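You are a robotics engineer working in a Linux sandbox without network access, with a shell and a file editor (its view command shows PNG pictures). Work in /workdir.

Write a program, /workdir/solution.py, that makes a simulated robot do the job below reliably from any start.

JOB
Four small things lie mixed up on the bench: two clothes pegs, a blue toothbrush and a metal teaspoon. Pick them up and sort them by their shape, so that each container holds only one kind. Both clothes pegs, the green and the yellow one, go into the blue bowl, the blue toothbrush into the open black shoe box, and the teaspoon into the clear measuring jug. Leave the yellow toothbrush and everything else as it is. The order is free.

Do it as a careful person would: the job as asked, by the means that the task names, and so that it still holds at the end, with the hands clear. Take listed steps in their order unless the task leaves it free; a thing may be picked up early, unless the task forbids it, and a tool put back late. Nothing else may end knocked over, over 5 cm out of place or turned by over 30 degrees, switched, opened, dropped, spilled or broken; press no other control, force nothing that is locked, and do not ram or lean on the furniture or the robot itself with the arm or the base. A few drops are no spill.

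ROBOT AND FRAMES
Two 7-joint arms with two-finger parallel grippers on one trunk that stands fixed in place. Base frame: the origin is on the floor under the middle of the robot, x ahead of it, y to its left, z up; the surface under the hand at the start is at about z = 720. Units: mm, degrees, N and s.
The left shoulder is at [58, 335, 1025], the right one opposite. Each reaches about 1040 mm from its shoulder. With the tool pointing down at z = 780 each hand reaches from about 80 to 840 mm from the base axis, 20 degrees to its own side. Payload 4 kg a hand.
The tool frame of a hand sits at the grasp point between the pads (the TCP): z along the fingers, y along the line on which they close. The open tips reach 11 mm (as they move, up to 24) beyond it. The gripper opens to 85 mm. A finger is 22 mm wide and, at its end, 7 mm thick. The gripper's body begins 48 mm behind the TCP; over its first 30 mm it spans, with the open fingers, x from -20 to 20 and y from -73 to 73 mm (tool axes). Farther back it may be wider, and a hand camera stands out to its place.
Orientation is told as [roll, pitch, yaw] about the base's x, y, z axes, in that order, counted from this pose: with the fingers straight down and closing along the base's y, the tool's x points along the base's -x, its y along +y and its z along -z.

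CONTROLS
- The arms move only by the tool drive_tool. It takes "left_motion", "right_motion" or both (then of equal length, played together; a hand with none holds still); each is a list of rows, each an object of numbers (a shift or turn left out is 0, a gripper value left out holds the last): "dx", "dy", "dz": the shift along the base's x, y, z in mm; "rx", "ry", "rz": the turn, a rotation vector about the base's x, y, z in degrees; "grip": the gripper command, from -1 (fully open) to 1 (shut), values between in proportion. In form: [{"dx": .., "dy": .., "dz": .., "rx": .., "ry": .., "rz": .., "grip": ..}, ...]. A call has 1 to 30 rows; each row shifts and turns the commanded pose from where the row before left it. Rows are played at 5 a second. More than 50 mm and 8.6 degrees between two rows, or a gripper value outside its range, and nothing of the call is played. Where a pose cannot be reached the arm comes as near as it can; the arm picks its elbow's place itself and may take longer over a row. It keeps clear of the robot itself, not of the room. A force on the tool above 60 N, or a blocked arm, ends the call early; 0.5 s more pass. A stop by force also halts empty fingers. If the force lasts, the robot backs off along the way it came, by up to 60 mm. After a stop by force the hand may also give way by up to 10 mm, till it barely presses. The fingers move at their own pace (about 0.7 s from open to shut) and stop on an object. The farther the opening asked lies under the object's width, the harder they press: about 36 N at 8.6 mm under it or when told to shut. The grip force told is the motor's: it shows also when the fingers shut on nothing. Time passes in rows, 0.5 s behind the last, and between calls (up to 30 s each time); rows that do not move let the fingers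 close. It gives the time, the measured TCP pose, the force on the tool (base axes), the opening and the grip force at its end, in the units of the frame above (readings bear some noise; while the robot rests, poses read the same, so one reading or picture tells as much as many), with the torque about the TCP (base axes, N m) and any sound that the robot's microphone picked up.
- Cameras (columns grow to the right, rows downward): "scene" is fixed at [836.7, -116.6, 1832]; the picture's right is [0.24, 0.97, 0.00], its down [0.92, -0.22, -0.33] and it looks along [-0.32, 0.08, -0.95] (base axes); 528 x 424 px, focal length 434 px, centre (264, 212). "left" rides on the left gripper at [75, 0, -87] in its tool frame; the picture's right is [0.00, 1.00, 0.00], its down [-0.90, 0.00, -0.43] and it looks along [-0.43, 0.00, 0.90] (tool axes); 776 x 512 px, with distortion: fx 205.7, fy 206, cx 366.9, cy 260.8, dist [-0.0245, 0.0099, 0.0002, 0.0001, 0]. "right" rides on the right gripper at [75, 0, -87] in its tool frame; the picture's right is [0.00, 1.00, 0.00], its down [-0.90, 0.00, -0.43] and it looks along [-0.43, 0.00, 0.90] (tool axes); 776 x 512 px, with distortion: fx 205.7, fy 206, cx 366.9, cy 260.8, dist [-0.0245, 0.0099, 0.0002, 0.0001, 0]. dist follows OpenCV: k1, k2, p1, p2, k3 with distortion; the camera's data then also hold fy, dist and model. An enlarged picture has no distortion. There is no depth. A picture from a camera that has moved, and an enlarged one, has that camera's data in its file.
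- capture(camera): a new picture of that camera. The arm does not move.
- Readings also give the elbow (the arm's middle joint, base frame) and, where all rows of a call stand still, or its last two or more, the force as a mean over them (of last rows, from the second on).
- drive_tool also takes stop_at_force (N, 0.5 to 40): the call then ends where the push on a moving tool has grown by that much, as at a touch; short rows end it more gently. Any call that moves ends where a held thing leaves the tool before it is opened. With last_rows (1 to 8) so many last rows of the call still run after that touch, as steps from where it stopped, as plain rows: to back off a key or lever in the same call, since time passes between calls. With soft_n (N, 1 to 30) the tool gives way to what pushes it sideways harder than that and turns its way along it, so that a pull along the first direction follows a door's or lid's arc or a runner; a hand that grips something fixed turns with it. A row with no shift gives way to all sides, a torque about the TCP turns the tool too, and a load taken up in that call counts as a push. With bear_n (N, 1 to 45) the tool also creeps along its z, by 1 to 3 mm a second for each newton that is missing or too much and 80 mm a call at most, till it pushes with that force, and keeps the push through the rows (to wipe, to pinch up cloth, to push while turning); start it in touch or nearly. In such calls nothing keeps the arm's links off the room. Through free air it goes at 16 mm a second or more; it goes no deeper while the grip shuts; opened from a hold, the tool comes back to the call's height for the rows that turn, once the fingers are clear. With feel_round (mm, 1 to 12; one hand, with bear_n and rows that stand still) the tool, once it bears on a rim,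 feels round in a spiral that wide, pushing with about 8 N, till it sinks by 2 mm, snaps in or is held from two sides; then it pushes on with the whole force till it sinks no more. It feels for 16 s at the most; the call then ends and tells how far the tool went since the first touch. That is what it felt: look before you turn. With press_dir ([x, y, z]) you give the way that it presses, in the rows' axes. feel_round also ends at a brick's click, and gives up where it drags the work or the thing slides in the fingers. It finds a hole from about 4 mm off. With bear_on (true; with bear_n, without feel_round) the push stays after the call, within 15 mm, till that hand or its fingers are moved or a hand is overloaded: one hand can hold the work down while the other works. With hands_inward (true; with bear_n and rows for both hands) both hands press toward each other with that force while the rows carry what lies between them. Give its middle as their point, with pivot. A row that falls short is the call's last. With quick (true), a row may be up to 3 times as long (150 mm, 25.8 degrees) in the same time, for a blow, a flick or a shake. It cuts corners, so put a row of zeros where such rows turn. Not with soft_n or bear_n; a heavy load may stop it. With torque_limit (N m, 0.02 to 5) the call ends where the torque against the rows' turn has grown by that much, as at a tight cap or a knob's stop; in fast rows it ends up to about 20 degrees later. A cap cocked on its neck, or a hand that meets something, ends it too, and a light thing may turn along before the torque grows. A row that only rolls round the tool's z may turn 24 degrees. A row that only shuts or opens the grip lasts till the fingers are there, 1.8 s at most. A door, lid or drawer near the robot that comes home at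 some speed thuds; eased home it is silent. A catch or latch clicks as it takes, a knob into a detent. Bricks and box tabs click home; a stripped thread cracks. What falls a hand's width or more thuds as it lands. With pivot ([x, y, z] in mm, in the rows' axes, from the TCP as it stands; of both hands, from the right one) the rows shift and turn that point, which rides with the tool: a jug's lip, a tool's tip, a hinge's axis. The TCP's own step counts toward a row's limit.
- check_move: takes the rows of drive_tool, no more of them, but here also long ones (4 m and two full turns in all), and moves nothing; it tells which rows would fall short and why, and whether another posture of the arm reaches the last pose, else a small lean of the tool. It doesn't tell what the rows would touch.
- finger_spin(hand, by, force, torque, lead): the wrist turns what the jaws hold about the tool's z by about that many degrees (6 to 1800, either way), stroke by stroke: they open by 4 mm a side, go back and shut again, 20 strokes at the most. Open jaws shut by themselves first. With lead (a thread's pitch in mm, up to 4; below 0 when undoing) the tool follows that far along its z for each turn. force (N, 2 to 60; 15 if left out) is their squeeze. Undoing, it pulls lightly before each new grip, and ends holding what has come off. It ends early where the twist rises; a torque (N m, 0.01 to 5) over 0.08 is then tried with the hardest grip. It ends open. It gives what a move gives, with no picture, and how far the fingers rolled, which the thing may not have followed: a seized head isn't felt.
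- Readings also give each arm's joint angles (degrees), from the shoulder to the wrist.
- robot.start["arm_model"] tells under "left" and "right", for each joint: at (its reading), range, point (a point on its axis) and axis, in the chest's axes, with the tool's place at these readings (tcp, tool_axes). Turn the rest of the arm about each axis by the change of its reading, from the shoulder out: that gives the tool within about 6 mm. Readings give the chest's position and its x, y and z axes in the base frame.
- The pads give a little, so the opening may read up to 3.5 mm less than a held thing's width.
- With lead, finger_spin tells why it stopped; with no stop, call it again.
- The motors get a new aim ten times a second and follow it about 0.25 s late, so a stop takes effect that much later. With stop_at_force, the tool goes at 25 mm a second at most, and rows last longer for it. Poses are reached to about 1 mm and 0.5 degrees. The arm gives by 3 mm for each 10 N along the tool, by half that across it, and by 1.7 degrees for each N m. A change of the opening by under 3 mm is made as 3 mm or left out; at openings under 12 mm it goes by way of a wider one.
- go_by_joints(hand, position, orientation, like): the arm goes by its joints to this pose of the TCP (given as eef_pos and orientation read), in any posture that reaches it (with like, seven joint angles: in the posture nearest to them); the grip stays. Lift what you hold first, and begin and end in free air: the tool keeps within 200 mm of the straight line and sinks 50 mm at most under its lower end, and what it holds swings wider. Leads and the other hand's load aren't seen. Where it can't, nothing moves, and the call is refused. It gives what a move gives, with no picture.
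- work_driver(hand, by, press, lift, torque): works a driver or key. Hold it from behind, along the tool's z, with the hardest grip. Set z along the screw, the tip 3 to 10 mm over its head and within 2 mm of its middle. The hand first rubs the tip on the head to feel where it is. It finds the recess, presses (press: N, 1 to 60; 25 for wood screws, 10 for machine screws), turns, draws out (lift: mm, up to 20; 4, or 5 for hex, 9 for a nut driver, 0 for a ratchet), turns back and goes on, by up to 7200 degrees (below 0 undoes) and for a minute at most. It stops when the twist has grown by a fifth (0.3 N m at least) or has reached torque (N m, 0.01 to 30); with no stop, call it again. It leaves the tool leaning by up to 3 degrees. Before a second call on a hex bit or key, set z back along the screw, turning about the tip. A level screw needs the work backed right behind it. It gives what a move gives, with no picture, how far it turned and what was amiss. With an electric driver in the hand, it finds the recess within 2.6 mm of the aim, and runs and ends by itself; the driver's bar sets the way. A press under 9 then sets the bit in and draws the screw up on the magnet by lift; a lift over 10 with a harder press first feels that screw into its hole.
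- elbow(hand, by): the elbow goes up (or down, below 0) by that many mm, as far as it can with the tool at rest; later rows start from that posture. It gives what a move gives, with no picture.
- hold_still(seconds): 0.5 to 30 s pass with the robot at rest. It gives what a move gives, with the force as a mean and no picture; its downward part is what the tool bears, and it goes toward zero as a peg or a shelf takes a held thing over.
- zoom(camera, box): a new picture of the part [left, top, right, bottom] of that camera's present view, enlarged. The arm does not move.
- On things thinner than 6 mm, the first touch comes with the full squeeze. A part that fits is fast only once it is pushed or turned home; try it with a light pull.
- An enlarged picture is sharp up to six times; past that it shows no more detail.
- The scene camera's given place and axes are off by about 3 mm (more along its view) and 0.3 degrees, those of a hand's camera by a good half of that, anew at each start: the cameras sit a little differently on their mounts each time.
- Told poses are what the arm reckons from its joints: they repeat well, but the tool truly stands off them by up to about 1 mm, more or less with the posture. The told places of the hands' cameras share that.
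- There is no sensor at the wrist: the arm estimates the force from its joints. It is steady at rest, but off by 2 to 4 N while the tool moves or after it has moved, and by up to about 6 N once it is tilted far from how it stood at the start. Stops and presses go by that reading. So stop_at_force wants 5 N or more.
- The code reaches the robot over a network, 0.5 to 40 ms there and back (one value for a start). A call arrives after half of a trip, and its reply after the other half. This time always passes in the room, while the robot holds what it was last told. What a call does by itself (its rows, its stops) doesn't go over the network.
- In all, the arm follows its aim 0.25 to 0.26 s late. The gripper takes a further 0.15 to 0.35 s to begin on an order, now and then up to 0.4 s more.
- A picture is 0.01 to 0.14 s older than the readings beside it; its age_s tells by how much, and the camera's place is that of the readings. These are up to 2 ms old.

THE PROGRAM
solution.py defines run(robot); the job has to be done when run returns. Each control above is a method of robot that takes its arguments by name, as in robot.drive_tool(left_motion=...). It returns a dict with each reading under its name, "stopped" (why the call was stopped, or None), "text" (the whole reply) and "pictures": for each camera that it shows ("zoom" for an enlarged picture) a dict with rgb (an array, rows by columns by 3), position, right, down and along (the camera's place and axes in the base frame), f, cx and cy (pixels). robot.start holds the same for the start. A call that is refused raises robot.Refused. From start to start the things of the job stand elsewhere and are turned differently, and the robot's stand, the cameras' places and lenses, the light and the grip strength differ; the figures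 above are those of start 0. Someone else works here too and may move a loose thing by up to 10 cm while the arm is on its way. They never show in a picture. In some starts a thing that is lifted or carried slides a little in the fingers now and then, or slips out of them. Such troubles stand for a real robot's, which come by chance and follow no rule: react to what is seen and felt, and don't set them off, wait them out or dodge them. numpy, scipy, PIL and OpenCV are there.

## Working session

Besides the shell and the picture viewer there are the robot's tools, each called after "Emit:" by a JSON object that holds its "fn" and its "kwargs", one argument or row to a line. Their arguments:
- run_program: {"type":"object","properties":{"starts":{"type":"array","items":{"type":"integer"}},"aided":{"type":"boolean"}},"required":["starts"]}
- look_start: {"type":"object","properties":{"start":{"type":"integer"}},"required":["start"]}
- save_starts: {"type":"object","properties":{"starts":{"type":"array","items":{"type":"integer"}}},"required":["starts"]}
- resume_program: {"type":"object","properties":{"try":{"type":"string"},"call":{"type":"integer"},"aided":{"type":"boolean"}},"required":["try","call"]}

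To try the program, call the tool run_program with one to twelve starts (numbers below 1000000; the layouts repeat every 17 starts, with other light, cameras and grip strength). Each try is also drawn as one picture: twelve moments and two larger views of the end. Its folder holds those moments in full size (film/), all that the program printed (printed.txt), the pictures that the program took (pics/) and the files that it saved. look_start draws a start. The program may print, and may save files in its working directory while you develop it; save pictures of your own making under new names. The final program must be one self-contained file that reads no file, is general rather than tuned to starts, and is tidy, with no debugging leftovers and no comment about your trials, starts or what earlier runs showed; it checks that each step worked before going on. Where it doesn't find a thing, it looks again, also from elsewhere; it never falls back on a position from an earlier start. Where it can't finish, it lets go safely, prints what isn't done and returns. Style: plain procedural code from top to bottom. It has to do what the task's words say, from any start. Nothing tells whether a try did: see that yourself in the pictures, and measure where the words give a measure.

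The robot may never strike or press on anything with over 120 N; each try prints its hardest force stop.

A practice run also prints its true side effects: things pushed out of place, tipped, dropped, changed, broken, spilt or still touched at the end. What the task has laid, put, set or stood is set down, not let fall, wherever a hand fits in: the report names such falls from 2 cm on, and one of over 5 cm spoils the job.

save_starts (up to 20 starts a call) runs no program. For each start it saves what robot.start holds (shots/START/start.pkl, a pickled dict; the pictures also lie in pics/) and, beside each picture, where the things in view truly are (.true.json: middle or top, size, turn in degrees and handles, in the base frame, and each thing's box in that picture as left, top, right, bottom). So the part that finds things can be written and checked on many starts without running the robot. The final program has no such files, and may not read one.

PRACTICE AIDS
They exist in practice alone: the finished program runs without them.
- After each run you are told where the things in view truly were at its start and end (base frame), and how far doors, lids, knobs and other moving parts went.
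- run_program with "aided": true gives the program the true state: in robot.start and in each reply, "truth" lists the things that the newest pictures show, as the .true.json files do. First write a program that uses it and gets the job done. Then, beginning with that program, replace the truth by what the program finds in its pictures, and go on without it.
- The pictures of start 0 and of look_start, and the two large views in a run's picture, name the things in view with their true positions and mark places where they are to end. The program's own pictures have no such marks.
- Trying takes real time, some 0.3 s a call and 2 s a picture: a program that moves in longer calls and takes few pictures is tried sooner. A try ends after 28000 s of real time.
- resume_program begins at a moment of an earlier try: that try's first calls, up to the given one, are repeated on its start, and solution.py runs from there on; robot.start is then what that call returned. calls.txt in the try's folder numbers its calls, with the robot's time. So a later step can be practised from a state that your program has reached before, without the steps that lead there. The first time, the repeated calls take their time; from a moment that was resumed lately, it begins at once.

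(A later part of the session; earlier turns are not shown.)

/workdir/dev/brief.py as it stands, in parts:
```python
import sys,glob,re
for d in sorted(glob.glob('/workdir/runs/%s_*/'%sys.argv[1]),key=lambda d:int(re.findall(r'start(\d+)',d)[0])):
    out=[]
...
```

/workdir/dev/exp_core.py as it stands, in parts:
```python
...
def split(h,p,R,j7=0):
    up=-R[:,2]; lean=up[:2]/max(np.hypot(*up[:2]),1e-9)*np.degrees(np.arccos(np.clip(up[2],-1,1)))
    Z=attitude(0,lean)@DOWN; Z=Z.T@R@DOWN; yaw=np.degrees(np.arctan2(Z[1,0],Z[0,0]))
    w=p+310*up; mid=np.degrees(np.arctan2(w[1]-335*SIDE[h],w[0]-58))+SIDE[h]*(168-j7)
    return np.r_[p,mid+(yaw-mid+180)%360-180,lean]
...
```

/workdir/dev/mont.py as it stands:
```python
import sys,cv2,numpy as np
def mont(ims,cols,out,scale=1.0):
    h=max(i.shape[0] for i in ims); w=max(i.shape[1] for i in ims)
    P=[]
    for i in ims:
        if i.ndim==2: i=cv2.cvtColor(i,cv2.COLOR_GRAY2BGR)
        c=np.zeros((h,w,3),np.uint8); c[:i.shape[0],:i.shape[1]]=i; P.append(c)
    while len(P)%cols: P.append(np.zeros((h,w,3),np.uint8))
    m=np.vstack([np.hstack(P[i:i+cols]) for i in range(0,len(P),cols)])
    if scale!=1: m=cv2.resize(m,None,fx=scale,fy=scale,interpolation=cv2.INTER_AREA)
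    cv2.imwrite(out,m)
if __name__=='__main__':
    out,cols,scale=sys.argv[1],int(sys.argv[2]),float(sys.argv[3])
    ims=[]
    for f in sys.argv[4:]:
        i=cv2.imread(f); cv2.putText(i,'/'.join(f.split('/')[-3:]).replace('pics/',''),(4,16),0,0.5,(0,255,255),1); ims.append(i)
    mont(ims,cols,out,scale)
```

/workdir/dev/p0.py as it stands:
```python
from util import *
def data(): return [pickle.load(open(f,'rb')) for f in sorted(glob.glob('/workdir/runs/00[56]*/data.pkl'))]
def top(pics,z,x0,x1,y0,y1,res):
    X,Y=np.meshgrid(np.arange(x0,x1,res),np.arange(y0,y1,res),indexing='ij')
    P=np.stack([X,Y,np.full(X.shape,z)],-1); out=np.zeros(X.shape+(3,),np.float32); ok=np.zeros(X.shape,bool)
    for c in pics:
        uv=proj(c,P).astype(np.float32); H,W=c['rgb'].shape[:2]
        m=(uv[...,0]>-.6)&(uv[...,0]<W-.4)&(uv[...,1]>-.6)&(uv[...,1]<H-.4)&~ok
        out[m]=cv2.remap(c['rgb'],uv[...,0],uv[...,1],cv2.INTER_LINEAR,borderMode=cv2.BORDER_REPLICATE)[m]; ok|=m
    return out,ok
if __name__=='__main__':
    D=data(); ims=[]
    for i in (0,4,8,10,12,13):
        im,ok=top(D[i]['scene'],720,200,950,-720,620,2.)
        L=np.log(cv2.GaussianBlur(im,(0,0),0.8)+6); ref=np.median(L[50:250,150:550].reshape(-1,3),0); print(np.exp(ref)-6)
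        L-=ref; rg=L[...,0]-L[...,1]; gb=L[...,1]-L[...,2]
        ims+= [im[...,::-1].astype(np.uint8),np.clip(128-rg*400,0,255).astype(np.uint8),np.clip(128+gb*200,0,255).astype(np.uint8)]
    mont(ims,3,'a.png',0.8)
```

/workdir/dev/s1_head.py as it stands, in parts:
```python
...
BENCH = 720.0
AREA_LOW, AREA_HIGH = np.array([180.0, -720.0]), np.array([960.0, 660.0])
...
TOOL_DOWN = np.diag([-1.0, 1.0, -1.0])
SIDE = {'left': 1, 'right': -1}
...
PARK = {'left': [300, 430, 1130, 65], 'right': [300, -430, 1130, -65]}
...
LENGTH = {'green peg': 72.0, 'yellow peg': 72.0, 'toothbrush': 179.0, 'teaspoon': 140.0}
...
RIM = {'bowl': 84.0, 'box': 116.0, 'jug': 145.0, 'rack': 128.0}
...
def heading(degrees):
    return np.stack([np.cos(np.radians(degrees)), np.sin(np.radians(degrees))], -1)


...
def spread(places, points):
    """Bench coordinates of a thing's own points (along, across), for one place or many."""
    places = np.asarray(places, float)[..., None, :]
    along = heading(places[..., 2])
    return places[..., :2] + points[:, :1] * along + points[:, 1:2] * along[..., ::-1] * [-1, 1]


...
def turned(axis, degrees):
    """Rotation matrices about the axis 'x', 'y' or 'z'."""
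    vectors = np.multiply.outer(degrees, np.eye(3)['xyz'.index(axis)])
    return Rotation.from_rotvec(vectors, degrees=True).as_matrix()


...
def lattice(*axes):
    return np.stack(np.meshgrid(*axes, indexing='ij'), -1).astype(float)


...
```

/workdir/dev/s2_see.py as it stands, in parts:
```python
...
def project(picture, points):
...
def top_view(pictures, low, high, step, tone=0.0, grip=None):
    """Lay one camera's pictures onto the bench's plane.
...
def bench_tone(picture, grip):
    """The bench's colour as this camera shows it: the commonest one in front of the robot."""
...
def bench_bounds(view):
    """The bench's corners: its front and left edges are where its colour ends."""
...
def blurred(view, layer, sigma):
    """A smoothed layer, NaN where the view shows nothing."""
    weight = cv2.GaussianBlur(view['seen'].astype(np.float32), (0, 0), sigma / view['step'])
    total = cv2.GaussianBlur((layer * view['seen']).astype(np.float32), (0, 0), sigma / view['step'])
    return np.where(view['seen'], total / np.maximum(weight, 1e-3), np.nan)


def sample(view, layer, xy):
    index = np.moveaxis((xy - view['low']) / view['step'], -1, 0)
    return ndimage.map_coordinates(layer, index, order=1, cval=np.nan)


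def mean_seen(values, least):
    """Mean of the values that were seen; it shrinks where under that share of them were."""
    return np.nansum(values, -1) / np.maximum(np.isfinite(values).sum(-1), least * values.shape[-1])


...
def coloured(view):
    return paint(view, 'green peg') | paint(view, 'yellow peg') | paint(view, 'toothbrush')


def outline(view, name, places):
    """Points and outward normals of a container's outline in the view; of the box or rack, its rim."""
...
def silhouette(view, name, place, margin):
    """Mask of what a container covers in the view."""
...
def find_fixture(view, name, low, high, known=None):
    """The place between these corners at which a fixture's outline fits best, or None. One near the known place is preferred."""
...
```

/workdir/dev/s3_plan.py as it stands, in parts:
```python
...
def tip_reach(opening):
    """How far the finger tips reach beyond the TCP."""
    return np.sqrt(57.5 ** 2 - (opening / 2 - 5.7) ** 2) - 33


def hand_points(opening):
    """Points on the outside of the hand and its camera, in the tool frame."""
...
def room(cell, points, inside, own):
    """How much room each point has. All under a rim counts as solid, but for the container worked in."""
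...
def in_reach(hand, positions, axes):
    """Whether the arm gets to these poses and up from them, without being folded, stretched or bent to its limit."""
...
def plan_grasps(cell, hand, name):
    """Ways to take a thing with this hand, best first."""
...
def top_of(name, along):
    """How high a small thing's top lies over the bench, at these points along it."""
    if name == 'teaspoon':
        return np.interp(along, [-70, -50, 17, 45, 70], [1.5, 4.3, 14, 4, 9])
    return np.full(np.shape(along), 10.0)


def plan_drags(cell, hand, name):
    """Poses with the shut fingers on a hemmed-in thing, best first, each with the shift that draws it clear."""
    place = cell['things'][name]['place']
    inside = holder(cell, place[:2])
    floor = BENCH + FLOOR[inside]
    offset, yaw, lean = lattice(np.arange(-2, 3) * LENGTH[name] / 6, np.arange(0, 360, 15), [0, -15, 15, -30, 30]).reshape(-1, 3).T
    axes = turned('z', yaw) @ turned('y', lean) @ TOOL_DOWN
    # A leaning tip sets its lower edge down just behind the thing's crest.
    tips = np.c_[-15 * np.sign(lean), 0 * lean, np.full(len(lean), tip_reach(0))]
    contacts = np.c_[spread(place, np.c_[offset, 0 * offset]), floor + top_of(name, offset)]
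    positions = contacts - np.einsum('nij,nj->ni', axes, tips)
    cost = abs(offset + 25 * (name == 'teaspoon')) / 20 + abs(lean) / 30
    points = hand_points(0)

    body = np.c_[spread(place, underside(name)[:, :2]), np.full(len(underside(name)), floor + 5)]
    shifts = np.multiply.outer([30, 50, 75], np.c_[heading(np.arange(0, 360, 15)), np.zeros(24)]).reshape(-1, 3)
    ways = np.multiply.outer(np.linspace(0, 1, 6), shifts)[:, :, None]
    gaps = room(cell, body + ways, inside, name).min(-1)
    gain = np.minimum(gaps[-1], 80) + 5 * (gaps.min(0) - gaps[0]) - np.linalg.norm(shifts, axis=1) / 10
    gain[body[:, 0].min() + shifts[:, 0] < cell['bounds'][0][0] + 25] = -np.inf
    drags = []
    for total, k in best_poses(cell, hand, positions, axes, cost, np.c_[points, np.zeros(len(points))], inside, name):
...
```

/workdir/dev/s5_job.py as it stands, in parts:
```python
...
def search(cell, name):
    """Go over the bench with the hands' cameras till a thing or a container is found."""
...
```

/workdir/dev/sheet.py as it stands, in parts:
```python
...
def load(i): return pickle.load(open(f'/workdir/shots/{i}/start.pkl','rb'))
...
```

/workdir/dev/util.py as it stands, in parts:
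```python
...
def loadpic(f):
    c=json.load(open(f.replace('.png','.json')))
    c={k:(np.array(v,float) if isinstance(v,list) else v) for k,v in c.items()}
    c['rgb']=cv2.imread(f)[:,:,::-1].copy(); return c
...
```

```bash
cd /workdir; ls runs/018_start116/pics | head -12; cat dev/ev7.py | head -40; ls dev; ls shots | tr '\n' ' '
```

```text
000_left.json
000_left.png
000_right.json
000_right.png
000_scene.json
000_scene.png
004_zoom.json
004_zoom.png
005_zoom.json
005_zoom.png
006_zoom.json
006_zoom.png
from ev1 import *
exec(open('s3_plan.py').read())
np.set_printoptions(legacy='1.25')
f=lambda t:' '.join('%g'%x for x in t)
for i,d in enumerate(D):
    T=d['truth']; fx={n:tplace(T,n) for n in ('bowl','box','jug')}; fx['rack']=np.r_[fx['box'][:2]+[18,-345],90]
    if i==0: fx['rack']=np.r_[fx['box'][:2]+[-1,-352],90]
    cell={'fixtures':fx,'things':{n:{'place':tplace(T,n)} for n in GOAL},'clutter':{'low':np.zeros(2),'step':1,'away':np.full((2,2),200.)},'bounds':[[300,-700],[900,500]]}
    for n in GOAL:
        t0=time.time(); h='right' if n=='teaspoon' else 'left'
        G=plan_grasps(cell,h,n); s=''
        if not G: h='left' if h=='right' else 'right'; G=plan_grasps(cell,h,n); s='OTHER '
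        if not G: print(i,n,'NO GRASP'); continue
        t1=time.time(); P=plan_set_downs(cell,h,n,G[0],GOAL[n],15)
        if G[0]['cost']>0.7 or not P or P[0]['cost']>2.5 or i==0: print(i,n[:6],s,'%.1f'%G[0]['cost'],f(G[0]['NOTE']),'| put','%.1f'%P[0]['cost'] if P else None,P and f(P[0]['NOTE']),'| %.1f %.1fs'%(t1-t0,time.time()-t1))
        if not P or P[0]['cost']>12:
            Q=plan_set_downs(cell,h,n,G[0],None,0); q=Q[0]; k=G[0]; old=cell['things'][n]
            e=q['position']+k['shape']@q['axes'].T
            cell['things'][n]={'place':np.r_[q['middle'],bearing(e[-1]-e[1 if n!='teaspoon' else 0])]}
            h='right' if n=='teaspoon' else 'left'; G2=plan_grasps(cell,h,n)
            print('     relocate %.1f'%q['cost'],f(q['NOTE']),'then %.1f'%G2[0]['cost'],f(G2[0]['NOTE']))
        del cell['things'][n]
a.png
b.png
brief.py
build.sh
c.png
dbg.py
e1.py
e2.py
e3.py
e4.py
ev1.py
ev10.py
ev2.py
ev3.py
ev4.py
ev5.py
ev6.py
ev7.py
ev8.py
ev9.py
exp_core.py
lay.py
mont.py
p0.py
p1.py
r1.py
s1_head.py
s2_see.py
s3_plan.py
s4_move.py
s5_job.py
sheet.py
sheet0.png
sheet1.png
sheet2.png
stress.py
util.py
0 1 10 11 12 13 14 15 16 2 3 4 5 6 7 8 9 
```

```bash
cd /workdir; cat dev/ev1.py; cat dev/util.py; python3 dev/mont.py dev/a.png 2 0.9 runs/018_start116/pics/00[4567]_zoom.png; cat runs/018_start116/pics/004_zoom.json | head -c 600
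```

```text
import sys,time
NOTE={}
exec(open('s1_head.py').read()); exec(open('s2_see.py').read())
from p0 import data,loadpic,mont,glob
D=data(); dirs=sorted(glob.glob('/workdir/runs/00[56]*/'))
TN={'bowl':'rinsing bowl','box':'shoe box','jug':'measuring jug','teaspoon':'teaspoon','toothbrush':'spare toothbrush'}
def tplace(T,n):
    if 'peg' in n:
        t=[t for t in T if t['name']=='clothes peg'][0 if n=='green peg' else 1]; p=np.r_[t['centre'][:2],t['yaw']]
        return np.r_[spread(p,np.array([[0,-4.]]))[0],p[2]]
    t=[t for t in T if t['name']==TN[n]][0]; p=np.r_[t['centre'][:2],t['yaw']]
    if n=='jug': p[:2]-=14.5*heading(p[2])
    return p
def err(p,q,mod=180):
    if p is None: return 'NONE'
    d=p[:2]-q[:2]; u=heading(q[2]); return '%4.1f %4.1f %4.1f'%(d@u,d[1]*u[0]-d[0]*u[1],(p[2]-q[2]+mod/2)%mod-mod/2 if mod else 0)
def sec(n):
    s,f=NOTE[n]; o=[a for a,b in zip(s,f) if np.linalg.norm(b[:2]-f[0][:2])>30]; return '[%.2f %.2f]'%(s[0],o[0] if o else 0)
def tones(dr):
    return {c:bench_tone(loadpic(dr+'pics/000_%s.png'%c),None if c=='scene' else (TOOL_DOWN,85)) for c in ('scene','left','right')}
if __name__=='__main__':
  for i,(d,dr) in enumerate(zip(D,dirs)):
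    tone=tones(dr); T=d['truth']; t0=time.time()
    if sys.argv[1]=='scene':
        v=top_view(d['scene'],AREA_LOW,AREA_HIGH,1.5,tone['scene']); C={}; s=''
        for n in RIM:
            C[n]=find_container(v,n); s+=f"{n} {err(C[n],tplace(T,n),180 if n=='box' else 0)} {sec(n)} | "
        for n in GOAL:
            f=find_thing(v,n,C); s+=f"{n[:5]} {err(f and f['place'],tplace(T,n),180 if 'peg' in n else 360)} {f['fit'] if f else 0:.2f} | "
        print(i,s,sec('teaspoon'),'%.1fs'%(time.time()-t0))
    else:
        s=''; names=iter(['green peg','yellow peg','toothbrush','bowl','teaspoon','box','jug']); C={n:tplace(T,n) for n in RIM}
        for c in d['close']:
            n=next(names); q=tplace(T,n); g=(c['pose'][1],0)
            if n in RIM:
                v=top_view(c['pics'][-1:],q[:2]-380,q[:2]+380,2.,tone[c['hand']],g)
                p=find_container(v,n,q+[20,-30,0],150); s+=f"{n} {err(p,q,180 if n=='box' else 0)} {sec(n)} | "
            else:
                v=top_view(c['pics'][:1],q[:2]-170,q[:2]+170,0.8,tone[c['hand']],g)
                f=find_thing(v,n,C); s+=f"{n[:5]} {err(f and f['place'],q,180 if 'peg' in n else 360)} {f['fit'] if f else 0:.2f} | "
        print(i,s,sec('teaspoon'),'%.1fs'%(time.time()-t0))
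import json,cv2,numpy as np,pickle,glob
from mont import mont
def loadpic(f):
    c=json.load(open(f.replace('.png','.json')))
    c={k:(np.array(v,float) if isinstance(v,list) else v) for k,v in c.items()}
    c['rgb']=cv2.imread(f)[:,:,::-1].copy(); return c
def proj(c,P):
    d=np.asarray(P,float)-c['position']; z=d@c['along']
    x=(d@c['right'])/z; y=(d@c['down'])/z
    if 'dist' in c:
        k1,k2,p1,p2,k3=c['dist']; r=x*x+y*y; k=1+k1*r+k2*r*r+k3*r**3
        x,y=x*k+2*p1*x*y+p2*(r+2*x*x), y*k+p1*(r+2*y*y)+2*p2*x*y
    return np.stack([c['cx']+c['f']*x,c['cy']+c.get('fy',c['f'])*y],-1)
def plane(c,o,a,b,ra,rb,s,grid=10):
    A,B=np.meshgrid(np.arange(ra[0],ra[1],1/s),np.arange(rb[0],rb[1],1/s))
    uv=proj(c,np.array(o)+A[...,None]*np.array(a)+B[...,None]*np.array(b)).astype(np.float32)
    im=cv2.remap(c['rgb'][:,:,::-1],uv[...,0],uv[...,1],cv2.INTER_CUBIC)
    if grid:
        im=(255*(im/255.)**0.6).astype(np.uint8); ov=im.copy()
        for x in range(ra[0],ra[1],grid):
            cv2.line(ov,(int((x-ra[0])*s),0),(int((x-ra[0])*s),5000),(0,255,255) if x%50==0 else (255,255,255),1)
            if x%(2*grid)==0: cv2.putText(im,str(x),(int((x-ra[0])*s),12),0,0.35,(0,0,255)); cv2.putText(ov,str(x),(int((x-ra[0])*s),12),0,0.35,(0,0,255))
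        for y in range(rb[0],rb[1],grid):
            cv2.line(ov,(0,int((y-rb[0])*s)),(5000,int((y-rb[0])*s)),(0,255,255) if y%50==0 else (255,255,255),1)
            if y%(2*grid)==0: cv2.putText(im,str(y),(0,int((y-rb[0])*s)),0,0.35,(0,0,255)); cv2.putText(ov,str(y),(0,int((y-rb[0])*s)),0,0.35,(0,0,255))
        im=cv2.addWeighted(im,0.75,ov,0.25,0)
    return im
def ray(c,u):
    p=np.array([[u]],float)
    K=np.array([[c['f'],0,c['cx']],[0,c.get('fy',c['f']),c['cy']],[0,0,1]])
    x,y=cv2.undistortPoints(p,K,c.get('dist',np.zeros(5)))[0,0]
    d=c['along']+x*c['right']+y*c['down']; return d/np.linalg.norm(d)
def tri(*obs):
    A=np.zeros((3,3)); b=np.zeros(3)
    for c,u in obs:
        d=ray(c,u); M=np.eye(3)-np.outer(d,d); A+=M; b+=M@c['position']
    return np.linalg.solve(A,b).round()
def onplane(c,u,z):
    d=ray(c,u); return (c['position']+d*(z-c['position'][2])/d[2]).round(1)
{"position": [252.7, -124.1, 2284.5], "right": [-0.5774, -0.8165, 0.0], "down": [-0.815, 0.5763, -0.0609], "along": [0.0497, -0.0351, -0.9981], "f": 1017.9, "cx": 528.0, "cy": 424.0, "age_s": 0.027}
```

View /workdir/dev/a.png

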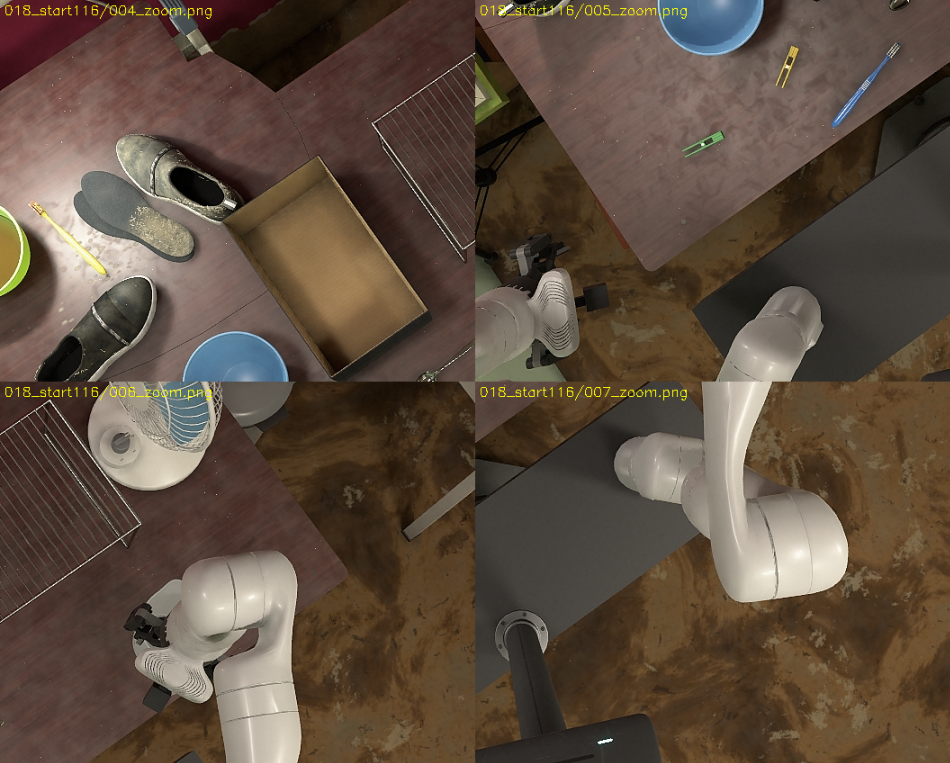

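```bash
cd /workdir/dev; cat > ev11.py <<'E'
import sys,time,glob,json,os,re,pickle
NOTE={}
exec(open('s1_head.py').read()); exec(open('s2_see.py').read())
from util import loadpic
np.set_printoptions(suppress=True,legacy='1.25',linewidth=200)
TN={'bowl':'rinsing bowl','box':'shoe box','jug':'measuring jug'}
def truth(k):
    T={}
    for f in glob.glob('/workdir/shots/%d/pics/*.true.json'%(k%17)):
        j=json.load(open(f)); j=j if isinstance(j,list) else j.get('things',j)
        for t in j: T.setdefault(t['name'],t)
    return T
def tplace(T,n):
    if TN[n] not in T: return None
    t=T[TN[n]]; p=np.r_[t['centre'][:2],t['yaw']]
    if n=='jug': p[:2]-=14.5*heading(p[2])
    return p
def first_survey(d):
    sc=json.load(open(d+'pics/000_scene.json'))['position']
    z=[f for f in sorted(glob.glob(d+'pics/*_zoom.json')) if json.load(open(f))['position']==sc][:4]
    return [loadpic(f.replace('.json','.png')) for f in z] if len(z)==4 else None
def starts():
    seen={}
    for d in sorted(glob.glob('/workdir/runs/0*/')):
        k=int(re.search(r'start(\d+)',d).group(1))
        if int(d.split('/')[-2][:3])>=9: seen[k]=d
    return sorted(seen.items(),key=lambda kv:(kv[0]%17,kv[0]))
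if __name__=='__main__':
    for k in range(17):
        T=truth(k); print(k,{n:(None if tplace(T,n) is None else tplace(T,n)[:2].round()) for n in TN},[n for n in T if n not in TN.values()][:0])
    print(sorted({n for k in range(17) for n in truth(k)}))
    print([(k,np.round(json.load(open(d+'pics/000_scene.json'))['position'],-1).astype(int).tolist()) for k,d in starts()])
E
python3 ev11.py
```

```text
0 {'bowl': array([644., 263.]), 'box': array([735., -29.]), 'jug': array([ 433., -302.])} []
1 {'bowl': array([578., 300.]), 'box': array([670., -40.]), 'jug': array([ 414., -330.])} []
2 {'bowl': array([510., 292.]), 'box': array([620., -90.]), 'jug': array([ 348., -483.])} []
3 {'bowl': array([554., 321.]), 'box': array([670., -40.]), 'jug': array([ 441., -451.])} []
4 {'bowl': array([433., 266.]), 'box': array([670., -40.]), 'jug': array([ 406., -339.])} []
5 {'bowl': array([609., 351.]), 'box': array([670.,  10.]), 'jug': array([ 405., -380.])} []
6 {'bowl': array([545., 470.]), 'box': array([670.,  10.]), 'jug': array([ 383., -185.])} []
7 {'bowl': array([562., 402.]), 'box': array([720., -40.]), 'jug': array([ 473., -406.])} []
8 {'bowl': array([508., 378.]), 'box': array([670., -90.]), 'jug': array([ 390., -433.])} []
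9 {'bowl': array([678., 370.]), 'box': array([720., -40.]), 'jug': array([ 471., -499.])} []
10 {'bowl': array([487., 313.]), 'box': array([620., -40.]), 'jug': array([ 398., -439.])} []
11 {'bowl': array([603., 248.]), 'box': array([670., -40.]), 'jug': array([ 378., -406.])} []
12 {'bowl': array([412., 371.]), 'box': array([670., -40.]), 'jug': array([ 397., -498.])} []
13 {'bowl': array([503., 363.]), 'box': array([670., -40.]), 'jug': array([ 411., -413.])} []
14 {'bowl': array([552., 139.]), 'box': array([620., -90.]), 'jug': array([ 345., -532.])} []
15 {'bowl': array([408., 328.]), 'box': array([670., -90.]), 'jug': array([ 443., -501.])} []
16 {'bowl': array([579., 186.]), 'box': array([670., -40.]), 'jug': array([ 426., -371.])} []
['clothes peg', 'measuring jug', 'peg arm', 'rinsing bowl', 'shoe box', 'spare toothbrush', 'teaspoon', 'wire drying stand']
[(51, [760, -150, 1850]), (68, [760, -200, 1850]), (102, [480, -100, 1890]), (35, [700, 270, 2180]), (52, [670, -150, 1860]), (36, [710, 70, 1870]), (53, [780, 30, 1850]), (70, [620, -250, 1890]), (104, [570, -190, 1910]), (37, [810, 100, 1870]), (54, [620, -80, 1930]), (38, [710, 20, 1830]), (55, [910, 90, 2130]), (72, [660, -110, 1840]), (89, [620, 120, 1840]), (106, [740, 120, 1810]), (39, [460, -240, 1940]), (56, [450, -90, 1960]), (73, [630, -150, 1940]), (40, [750, 310, 1900]), (57, [550, 390, 1920]), (41, [860, 220, 1880]), (58, [690, -110, 1950]), (109, [830, 0, 1920]), (59, [780, 80, 1870]), (110, [820, -90, 1860]), (60, [750, -200, 2310]), (44, [720, -20, 1860]), (61, [690, -130, 2240]), (78, [750, -90, 1850]), (95, [560, 130, 1890]), (112, [500, -30, 2260]), (129, [590, -180, 1890]), (146, [680, -90, 1880]), (62, [670, 70, 1880]), (63, [750, -180, 1950]), (64, [690, 50, 1920]), (115, [750, -10, 1910]),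 (65, [790, -220, 1870]), (82, [710, -320, 1880]), (116, [250, -120, 2280]), (66, [540, 80, 1970]), (67, [730, -160, 2200])]
```

Emit:
{"fn": "save_starts", "kwargs": {
  "starts": [1000,1001,1002,1003,1004,1005,1006,1007,1008,1009,1010,1011,1012,1013,1014,1015,1016,1017,1018,1019]
}}

```text
shots/1000: start.pkl, pics/000_scene.true.json, pics/000_right.true.json, pics/000_left.true.json
shots/1001: start.pkl, pics/000_scene.true.json, pics/000_right.true.json, pics/000_left.true.json
shots/1002: start.pkl, pics/000_scene.true.json, pics/000_right.true.json, pics/000_left.true.json
shots/1003: start.pkl, pics/000_scene.true.json, pics/000_right.true.json, pics/000_left.true.json
shots/1004: start.pkl, pics/000_scene.true.json, pics/000_right.true.json, pics/000_left.true.json
shots/1005: start.pkl, pics/000_scene.true.json, pics/000_right.true.json, pics/000_left.true.json
shots/1006: start.pkl, pics/000_scene.true.json, pics/000_right.true.json, pics/000_left.true.json
shots/1007: start.pkl, pics/000_scene.true.json, pics/000_right.true.json, pics/000_left.true.json
shots/1008: start.pkl, pics/000_scene.true.json, pics/000_right.true.json, pics/000_left.true.json
shots/1009: start.pkl, pics/000_scene.true.json, pics/000_right.true.json, pics/000_left.true.json
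shots/1010: start.pkl, pics/000_scene.true.json, pics/000_right.true.json, pics/000_left.true.json
shots/1011: start.pkl, pics/000_scene.true.json, pics/000_right.true.json, pics/000_left.true.json
shots/1012: start.pkl, pics/000_scene.true.json, pics/000_right.true.json, pics/000_left.true.json
shots/1013: start.pkl, pics/000_scene.true.json, pics/000_right.true.json, pics/000_left.true.json
shots/1014: start.pkl, pics/000_scene.true.json, pics/000_right.true.json, pics/000_left.true.json
shots/1015: start.pkl, pics/000_scene.true.json, pics/000_right.true.json, pics/000_left.true.json
shots/1016: start.pkl, pics/000_scene.true.json, pics/000_right.true.json, pics/000_left.true.json
shots/1017: start.pkl, pics/000_scene.true.json, pics/000_right.true.json, pics/000_left.true.json
shots/1018: start.pkl, pics/000_scene.true.json, pics/000_right.true.json, pics/000_left.true.json
shots/1019: start.pkl, pics/000_scene.true.json, pics/000_right.true.json, pics/000_left.true.json
```

Emit:
{"fn": "save_starts", "kwargs": {
  "starts": [1020,1021,1022,1023,1024,1025,1026,1027,1028,1029,1030,1031,1032,1033,1034,1035,1036,1037,1038,1039]
}}

```text
shots/1020: start.pkl, pics/000_scene.true.json, pics/000_right.true.json, pics/000_left.true.json
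shots/1021: start.pkl, pics/000_scene.true.json, pics/000_right.true.json, pics/000_left.true.json
shots/1022: start.pkl, pics/000_scene.true.json, pics/000_right.true.json, pics/000_left.true.json
shots/1023: start.pkl, pics/000_scene.true.json, pics/000_right.true.json, pics/000_left.true.json
shots/1024: start.pkl, pics/000_scene.true.json, pics/000_right.true.json, pics/000_left.true.json
shots/1025: start.pkl, pics/000_scene.true.json, pics/000_right.true.json, pics/000_left.true.json
shots/1026: start.pkl, pics/000_scene.true.json, pics/000_right.true.json, pics/000_left.true.json
shots/1027: start.pkl, pics/000_scene.true.json, pics/000_right.true.json, pics/000_left.true.json
shots/1028: start.pkl, pics/000_scene.true.json, pics/000_right.true.json, pics/000_left.true.json
shots/1029: start.pkl, pics/000_scene.true.json, pics/000_right.true.json, pics/000_left.true.json
shots/1030: start.pkl, pics/000_scene.true.json, pics/000_right.true.json, pics/000_left.true.json
shots/1031: start.pkl, pics/000_scene.true.json, pics/000_right.true.json, pics/000_left.true.json
shots/1032: start.pkl, pics/000_scene.true.json, pics/000_right.true.json, pics/000_left.true.json
shots/1033: start.pkl, pics/000_scene.true.json, pics/000_right.true.json, pics/000_left.true.json
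shots/1034: start.pkl, pics/000_scene.true.json, pics/000_right.true.json, pics/000_left.true.json
shots/1035: start.pkl, pics/000_scene.true.json, pics/000_right.true.json, pics/000_left.true.json
shots/1036: start.pkl, pics/000_scene.true.json, pics/000_right.true.json, pics/000_left.true.json
shots/1037: start.pkl, pics/000_scene.true.json, pics/000_right.true.json, pics/000_left.true.json
shots/1038: start.pkl, pics/000_scene.true.json, pics/000_right.true.json, pics/000_left.true.json
shots/1039: start.pkl, pics/000_scene.true.json, pics/000_right.true.json, pics/000_left.true.json
```

Emit:
{"fn": "save_starts", "kwargs": {
  "starts": [1040,1041,1042,1043,1044,1045,1046,1047,1048,1049,1050,1051,1052,1053,1054,1055,1056,1057,1058,1059]
}}

```text
shots/1040: start.pkl, pics/000_scene.true.json, pics/000_right.true.json, pics/000_left.true.json
shots/1041: start.pkl, pics/000_scene.true.json, pics/000_right.true.json, pics/000_left.true.json
shots/1042: start.pkl, pics/000_scene.true.json, pics/000_right.true.json, pics/000_left.true.json
shots/1043: start.pkl, pics/000_scene.true.json, pics/000_right.true.json, pics/000_left.true.json
shots/1044: start.pkl, pics/000_scene.true.json, pics/000_right.true.json, pics/000_left.true.json
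shots/1045: start.pkl, pics/000_scene.true.json, pics/000_right.true.json, pics/000_left.true.json
shots/1046: start.pkl, pics/000_scene.true.json, pics/000_right.true.json, pics/000_left.true.json
shots/1047: start.pkl, pics/000_scene.true.json, pics/000_right.true.json, pics/000_left.true.json
shots/1048: start.pkl, pics/000_scene.true.json, pics/000_right.true.json, pics/000_left.true.json
shots/1049: start.pkl, pics/000_scene.true.json, pics/000_right.true.json, pics/000_left.true.json
shots/1050: start.pkl, pics/000_scene.true.json, pics/000_right.true.json, pics/000_left.true.json
shots/1051: start.pkl, pics/000_scene.true.json, pics/000_right.true.json, pics/000_left.true.json
shots/1052: start.pkl, pics/000_scene.true.json, pics/000_right.true.json, pics/000_left.true.json
shots/1053: start.pkl, pics/000_scene.true.json, pics/000_right.true.json, pics/000_left.true.json
shots/1054: start.pkl, pics/000_scene.true.json, pics/000_right.true.json, pics/000_left.true.json
shots/1055: start.pkl, pics/000_scene.true.json, pics/000_right.true.json, pics/000_left.true.json
shots/1056: start.pkl, pics/000_scene.true.json, pics/000_right.true.json, pics/000_left.true.json
shots/1057: start.pkl, pics/000_scene.true.json, pics/000_right.true.json, pics/000_left.true.json
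shots/1058: start.pkl, pics/000_scene.true.json, pics/000_right.true.json, pics/000_left.true.json
shots/1059: start.pkl, pics/000_scene.true.json, pics/000_right.true.json, pics/000_left.true.json
```

```bash
cd /workdir/dev; cat > ev12.py <<'E'
from ev11 import *
for k in range(1000,1060):
    c=loadpic('/workdir/shots/%d/pics/000_scene.png'%k); T=truth(k)
    s=''
    for n in TN:
        p=tplace(T,n); u=project(c,np.r_[p[:2],BENCH+RIM[n]]); m=min(u[0],u[1],528-u[0],424-u[1])*np.linalg.norm(c['position']-np.r_[p[:2],BENCH])/c['f']
        if m<130: s+=' %s edge %d'%(n,m)
    e=c['position']
    # distance of sight lines to the parked hand/forearm
    for n,h in (('jug','right'),('bowl','left')):
        p=np.r_[tplace(T,n)[:2],BENCH+RIM[n]]; d=min(np.linalg.norm((p+(e-p)*(z-p[2])/(e[2]-p[2]))[:2]-PARK[h][:2]) for z in (1150,1300,1480))
        if d<150: s+=' %s arm %d'%(n,d)
    if s or e[0]<450: print(k,k%17,e.round(-1),s)
E
python3 ev12.py
```

```text
1000 14 [ 660. -100. 1910.]  jug arm 132
1005 2 [ 800. -250. 2210.]  jug arm 145
1009 6 [ 110.  250. 1880.]  bowl arm 74
1017 14 [ 610. -270. 1920.]  jug arm 120
1024 4 [ 180.  120. 1820.] 
1030 10 [ 700.  350. 2160.]  bowl edge 117
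1037 0 [ 780.  220. 1820.]  bowl edge 109
1049 12 [ 530.   50. 1980.]  jug arm 148
1051 14 [ 660. -200. 1910.]  jug arm 131
1056 2 [ 330.   20. 2270.]  jug arm 66
```

```bash
cd /workdir/dev; cat > ev13.py <<'E'
from ev11 import *
from multiprocessing import Pool
def one(kd):
    k,d=kd; P=first_survey(d)
    if P is None: return ''
    tone=bench_tone(loadpic(d+'pics/000_scene.png'),None); T=truth(k)
    v=top_view(P,AREA_LOW,AREA_HIGH,1.5,tone); b=bench_bounds(v); s='%d L%d '%(k,k%17)
    for n in TN:
        NOTE.pop(n,None); find_fixture(v,n,*b); q=tplace(T,n); sc,f=NOTE[n]
        ok=np.linalg.norm(f[:,:2]-q[:2],axis=1)<25
        s+=' | %s %.2f'%(n,sc[ok].max() if ok.any() else 0)
        if (~ok).any() and sc[~ok].max()>0.42: j=np.flatnonzero(~ok)[0]; s+=' F%.2f%s'%(sc[j],f[j,:2].round().astype(int))
    return s
with Pool(8) as p: print('\n'.join(p.map(one,starts())))
E
nproc; time python3 ev13.py
```

```text
2
51 L0  | bowl 0.86 | box 0.86 F0.47[802 -85] | jug 0.80 F0.52[ 729 -631]
68 L0  | bowl 0.87 | box 0.84 F0.47[813 -81] | jug 0.83 F0.56[939  84]
102 L0  | bowl 0.87 | box 0.85 F0.52[783  38] | jug 0.91 F0.43[875 285]
35 L1  | bowl 0.88 | box 0.90 | jug 0.83 F0.45[ 688 -628]
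52 L1  | bowl 0.88 | box 0.77 | jug 0.83 F0.43[874  90]
36 L2  | bowl 0.88 | box 0.91 F0.44[580 -94] | jug 0.85 F0.45[ 648 -675]
53 L2  | bowl 0.84 | box 0.88 F0.43[580 -90] | jug 0.85 F0.47[787 226]
70 L2  | bowl 0.89 | box 0.83 | jug 0.88 F0.46[ 665 -662]
104 L2  | bowl 0.86 | box 0.83 F0.44[ 623 -130] | jug 0.91 F0.45[ 646 -676]
37 L3  | bowl 0.90 | box 0.85 F0.43[742 -45] | jug 0.89 F0.49[ 690 -626]
54 L3  | bowl 0.89 | box 0.87 | jug 0.89 F0.52[ 726 -615]
38 L4  | bowl 0.85 | box 0.89 F0.43[742 -43] | jug 0.73 F0.49[ 706 -619]
55 L4  | bowl 0.87 | box 0.91 | jug 0.71 F0.45[ 690 -625]
72 L4  | bowl 0.89 | box 0.83 | jug 0.79 F0.52[ 728 -631]
89 L4  | bowl 0.91 | box 0.83 F0.43[710 -40] | jug 0.87 F0.48[ 695 -626]
106 L4  | bowl 0.88 | box 0.86 F0.44[744 -40] | jug 0.76 F0.45[ 681 -624]
39 L5  | bowl 0.87 | box 0.80 | jug 0.83 F0.55[910 123]
56 L5  | bowl 0.87 | box 0.78 | jug 0.90 F0.52[911 116]
73 L5  | bowl 0.86 | box 0.81 | jug 0.78 F0.44[ 671 -591]
40 L6  | bowl 0.91 | box 0.82 | jug 0.88
57 L6  | bowl 0.89 | box 0.79 | jug 0.87 F0.66[893 193]
41 L7  | bowl 0.91 | box 0.84 F0.46[814 -38] | jug 0.89 F0.50[ 760 -608]
58 L7  | bowl 0.80 | box 0.81 | jug 0.79 F0.45[ 784 -620]
109 L7  | bowl 0.87 | box 0.80 | jug 0.84 F0.55[ 735 -621]
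59 L8  | bowl 0.89 | box 0.82 | jug 0.92 F0.45[ 687 -683]
110 L8  | bowl 0.90 | box 0.81 | jug 0.84 F0.45[ 723 -676]
60 L9  | bowl 0.89 | box 0.80 | jug 0.85 F0.45[ 718 -642]
44 L10  | bowl 0.87 | box 0.89 F0.43[654 -34] | jug 0.83 F0.57[ 633 -616]
61 L10  | bowl 0.88 | box 0.88 | jug 0.89
78 L10  | bowl 0.88 | box 0.87 | jug 0.86 F0.48[ 636 -619]
95 L10  | bowl 0.88 | box 0.86 F0.43[650 -40] | jug 0.88 F0.46[ 634 -618]
112 L10  | bowl 0.90 | box 0.86 | jug 0.91 F0.50[ 680 -618]
129 L10  | bowl 0.87 | box 0.84 | jug 0.91
146 L10  | bowl 0.89 | box 0.84 F0.43[648 -45] | jug 0.91 F0.57[963 414]
62 L11  | bowl 0.89 | box 0.91 F0.46[704 -40] | jug 0.85 F0.52[ 712 -617]
63 L12  | bowl 0.89 | box 0.82 | jug 0.91 F0.47[879  88]
64 L13  | bowl 0.89 | box 0.84 | jug 0.88 F0.46[ 701 -609]
115 L13  | bowl 0.86 | box 0.90 F0.43[699 -48] | jug 0.78 F0.48[ 678 -634]
65 L14  | bowl 0.88 | box 0.87 | jug 0.84 F0.54[845  36]
82 L14  | bowl 0.88 | box 0.85 | jug 0.80 F0.43[ 645 -670]
116 L14  | bowl 0.88 | box 0.83 | jug 0.31 F0.61[ 651 -661]
66 L15  | bowl 0.91 | box 0.85 | jug 0.94 F0.54[897 -12]
67 L16  | bowl 0.87 | box 0.89 | jug 0.79 F0.46[ 676 -634]
real	0m55.416s
user	1m41.556s
sys	0m5.493s
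```

```bash
cd /workdir/dev; cat > ev13.py <<'E'
from ev11 import *
from multiprocessing import Pool
def metrics(v,p):
    layer=np.where(coloured(v),0,np.clip(v['green'],-0.1,0.25))/0.15; r=[]
    pts,nr=outline(v,'jug',p)
    for gap in (4,9,14):
        sm=blurred(v,layer,gap*0.6); d=np.tanh(2*(sample(v,sm,pts-gap*nr)-sample(v,sm,pts+gap*nr)))
        r+=[mean_seen(d,0.55)]
        if gap==4: r+=[np.isfinite(d).mean()]
    m=silhouette(v,'jug',p,-10)&v['seen']
    r+=[np.median(v['green'][m]),np.median(v['yellow'][m]),np.median(v['light'][m]),np.std(v['light'][m])]
    return r
def one(kd):
    k,d=kd; P=first_survey(d)
    if P is None: return []
    tone=bench_tone(loadpic(d+'pics/000_scene.png'),None); T=truth(k)
    v=top_view(P,AREA_LOW,AREA_HIGH,1.5,tone); b=bench_bounds(v)
    find_fixture(v,'jug',*b); q=tplace(T,'jug'); sc,f=NOTE['jug']
    ok=np.linalg.norm(f[:,:2]-q[:2],axis=1)<25; out=[]
    if ok.any() and k!=116: out.append([1,k,*f[ok][0,:2],*metrics(v,f[ok][0])])
    for s,p in zip(sc[~ok],f[~ok]):
        if s>0.45: out.append([0,k,*p[:2],*metrics(v,p)])
    return out
with Pool(2) as p: R=np.array(sum(p.map(one,starts()),[]))
print('fine seen g9 g14 green yellow light std')
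print('true',np.percentile(R[R[:,0]==1,4:],[0,10,50,90,100],axis=0).round(2),sep='\n')
F=R[R[:,0]==0]; F=F[np.argsort(-F[:,4])][:14]; print(F[:,1:].round(2))
print(np.percentile(R[R[:,0]==0,4:],[0,10,50,90,100],axis=0).round(2))
E
time python3 ev13.py
```

```text
fine seen g9 g14 green yellow light std
true
[[ 0.71  1.    0.83  0.88  0.17 -0.05  0.31  0.03]
 [ 0.78  1.    0.87  0.9   0.18 -0.05  0.35  0.05]
 [ 0.85  1.    0.92  0.94  0.19 -0.03  0.41  0.06]
 [ 0.91  1.    0.97  0.98  0.21  0.01  0.47  0.09]
 [ 0.94  1.    0.97  0.99  0.23  0.02  0.51  0.13]]
[[  57.    893.3   192.7     0.66    0.56    0.69    0.69    0.17    0.05    0.48    0.31]
 [ 116.    651.4  -660.8     0.61    0.58    0.77    0.82    0.12   -0.01    0.5     0.19]
 [  44.    632.8  -615.7     0.57    0.56    0.68    0.74    0.15    0.      0.66    0.26]
 [ 146.    963.    413.7     0.57    0.35    0.55    0.47    0.19    0.62    0.34    0.22]
 [ 116.    962.4   373.2     0.56    0.33    0.57    0.57    0.16    0.7     0.21    0.25]
 [  68.    939.2    84.      0.56    0.54    0.65    0.65    0.15    0.02    0.45    0.85]
 [ 109.    734.6  -621.4     0.55    0.56    0.69    0.75    0.16    0.      0.59    0.23]
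 [  39.    910.3   122.7     0.55    0.54    0.61    0.64    0.15    0.      0.38    1.14]
 [  66.    897.    -12.      0.54    0.5     0.63    0.64    0.19   -0.02   -0.46    0.76]
 [  65.    844.7    35.8     0.54    0.75    0.56    0.6     0.15    0.06    0.4     1.13]
 [  72.    728.   -631.2     0.52    0.56    0.62    0.7     0.14   -0.02    0.52    0.19]
 [  56.    911.    116.      0.52    0.5     0.62    0.66    0.17   -0.02    0.22    1.07]
 [  51.    728.8  -630.7     0.52    0.56    0.67    0.74    0.15    0.      0.63    0.23]
 [  62.    711.5  -616.8     0.52    0.46    0.65    0.73    0.15    0.01    0.48    0.26]]
[[ 0.46  0.33  0.5   0.47  0.12 -0.02 -0.46  0.15]
 [ 0.46  0.44  0.57  0.62  0.14 -0.02  0.22  0.18]
 [ 0.5   0.51  0.62  0.68  0.15  0.    0.57  0.25]
 [ 0.56  0.65  0.68  0.74  0.17  0.05  0.67  0.93]
 [ 0.66  0.81  0.77  0.82  0.19  0.7   0.74  1.14]]
real	0m22.956s
user	0m35.975s
sys	0m4.362s
```

```bash
cd /workdir/dev; cat > ev14.py <<'E'
from ev11 import *
exec(open('s3_plan.py').read())
fx={'bowl':np.array([643.,262,0]),'box':np.array([735.,-30,98.4]),'jug':np.array([432.,-298,0]),'rack':np.array([732.,-370,90])}
cell={'fixtures':fx,'things':{'green peg':{'place':np.array([632.,129,14.4])},'yellow peg':{'place':np.array([528.,144,11])}},'clutter':{'low':np.zeros(2),'step':1,'away':np.full((2,2),200.)},'bounds':[[300,-700],[900,500]]}
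for h in SIDE:
    G=plan_grasps(cell,h,'green peg'); print(h,[(round(g['cost'],1),g['NOTE']) for g in G[:2]])
    NOTE['least']={}
    D=plan_drags(cell,h,'green peg'); print([(round(g['cost'],1),g['NOTE'],g['shift'].round()) for g in D[:3]], max(NOTE['least'].values()))
E
python3 ev14.py
```

```text
left []
[] -1.6023423886849741
right []
[] -3.7612065884485446
```

```bash
cd /workdir/dev; sed -i 's/np.arange(0, 360, 15), \[0, -15, 15, -30, 30\]).reshape(-1, 3).T/np.arange(0, 360, 15), np.linspace(-30, 30, 9)).reshape(-1, 3).T/; s/tips = np.c_\[-15 \* np.sign(lean), 0 \* lean/tips = np.c_[-np.clip(lean, -15, 15), 0 * lean/' s3_plan.py; grep -n "linspace(-30\|np.clip(lean" s3_plan.py; python3 ev14.py
```

```text
179:    offset, yaw, lean = lattice(np.arange(-2, 3) * LENGTH[name] / 6, np.arange(0, 360, 15), np.linspace(-30, 30, 9)).reshape(-1, 3).T
182:    tips = np.c_[-np.clip(lean, -15, 15), 0 * lean, np.full(len(lean), tip_reach(0))]
left []
[] -1.6023423886849741
right []
[] -3.7612065884485446
```

```bash
cd /workdir/dev; cat >> ev14.py <<'E'
place=cell['things']['green peg']['place']; name='green peg'
offset, yaw, lean = lattice(np.arange(-2, 3) * LENGTH[name] / 6, np.arange(0, 360, 15), np.linspace(-30, 30, 9)).reshape(-1, 3).T
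axes = turned('z', yaw) @ turned('y', lean) @ TOOL_DOWN
tips = np.c_[-np.clip(lean, -15, 15), 0 * lean, np.full(len(lean), tip_reach(0))]
contacts = np.c_[spread(place, np.c_[offset, 0 * offset]), BENCH + top_of(name, offset)]
positions = contacts - np.einsum('nij,nj->ni', axes, tips); P=hand_points(0)
W=positions[:,None]+P@axes.transpose(0,2,1); r=room(cell,W,None,name); m=r.min(1)
for k in np.argsort(-m)[:8]: print(offset[k],yaw[k],lean[k],m[k].round(1),P[r[k].argmin()].round(),W[k,r[k].argmin()].round(),in_reach('left',positions[k:k+1],axes[k:k+1]))
E
python3 ev14.py
```

```text
left []
[] -1.6023423886849741
right []
[] -3.7612065884485446
-24.0 120.0 0.0 -1.6 [ 23. -15. -76.] [633. 111. 830.] [ True]
-24.0 300.0 0.0 -1.6 [-23.  15. -76.] [633. 111. 830.] [ True]
-24.0 135.0 7.5 -2.3 [ 20.   0. -22.] [623. 108. 779.] [ True]
-24.0 315.0 -7.5 -2.3 [-20.  -0. -22.] [623. 108. 779.] [ True]
-24.0 300.0 -7.5 -2.4 [-20.   7. -22.] [625. 109. 779.] [ True]
-24.0 120.0 7.5 -2.4 [ 20.  -7. -22.] [625. 109. 779.] [ True]
24.0 285.0 -7.5 -2.9 [-20. -14. -22.] [647. 111. 779.] [ True]
24.0 105.0 7.5 -2.9 [ 20.  14. -22.] [647. 111. 779.] [ True]
```

```bash
cd /workdir/dev; python3 - <<'E'
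s=open('s3_plan.py').read()
old=s[s.index("    offset, yaw, lean = lattice(np.arange(-2, 3)"):s.index("    points = hand_points(0)\n")]
new='''    offset, yaw, lean, edge = lattice(np.arange(-2, 3) * LENGTH[name] / 6, np.arange(0, 360, 15),
                                      [0, -15, 15, -30, 30], [15, 4]).reshape(-1, 4).T
    axes = turned('z', yaw) @ turned('y', lean) @ TOOL_DOWN
    # A leaning tip sets its lower edge down just behind the thing's crest, or else on it.
    tips = np.c_[-edge * np.sign(lean), 0 * lean, np.full(len(lean), tip_reach(0))]
    contacts = np.c_[spread(place, np.c_[offset, 0 * offset]), floor + top_of(name, offset)]
    positions = contacts - np.einsum('nij,nj->ni', axes, tips)
    cost = abs(offset + 25 * (name == 'teaspoon')) / 20 + abs(lean) / 30 + (15 - edge) / 4
'''
s=s.replace(old,new); open('s3_plan.py','w').write(s)
E
sed -i '/^place=cell/,$d' ev14.py; python3 ev14.py
```

```text
left []
[(12.1, (24.0, 105.0, 15.0, 4), array([72., 19.,  0.])), (12.3, (24.0, 90.0, 15.0, 4), array([-50.,   0.,   0.])), (12.3, (24.0, 270.0, -15.0, 4), array([-50.,   0.,   0.]))] 4.152109806632893
right []
[] 2.7487849495951195
```

```bash
cd /workdir; python3 - <<'E'
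import glob,re,numpy as np
R={}
for f in sorted(glob.glob('runs/01[678]*/log.txt')):
    L=[l for l in open(f) if 'travel' not in l and 'stopped' not in l]
    for a,b in zip(L,L[1:]):
        if 'set down' in a and 'refit' in b:
            m=re.match(r'\d+ refit (\w+) \[([^\]]*)\] (None|\[[^\]]*\]) \[([^\]]*)\]',b)
            p=np.array(m[2].split(),float); s=float(m[4].split()[0]) if m[4].strip() else 0
            R.setdefault(m[1],[]).append('N(%.2f)'%s if m[3]=='None' else '%.0f(%.2f)'%(np.linalg.norm(np.array(m[3][1:-1].split(),float)[:2]-p),s))
for k,v in R.items(): print(k,' '.join(v))
E
```

```text
bowl 2(0.90) 1(0.94) 1(0.90) 0(0.89) 1(0.94) 2(0.94) 2(0.92) 1(0.92) 1(0.95) 0(0.95) 0(0.91) 0(0.90) 1(0.90) 0(0.89) 1(0.96) 1(0.94) 0(0.94) 1(0.95) 0(0.94) 1(0.95) 2(0.95) 2(0.95) 1(0.92) 0(0.93) 0(0.85) 1(0.96) 1(0.93) 1(0.92)
box N(0.54) N(0.55) N(0.51) N(0.51) N(0.43) 9(0.56) N(0.52) N(0.45) N(0.40) N(0.51) 1(0.93) N(0.52)
jug 2(0.90) 1(0.79) 1(0.92) 1(0.83) 1(0.87) 2(0.90) 1(0.83) 2(0.91) 0(0.92) 2(0.84) 1(0.88) 2(0.77) 1(0.90) 1(0.87)
```

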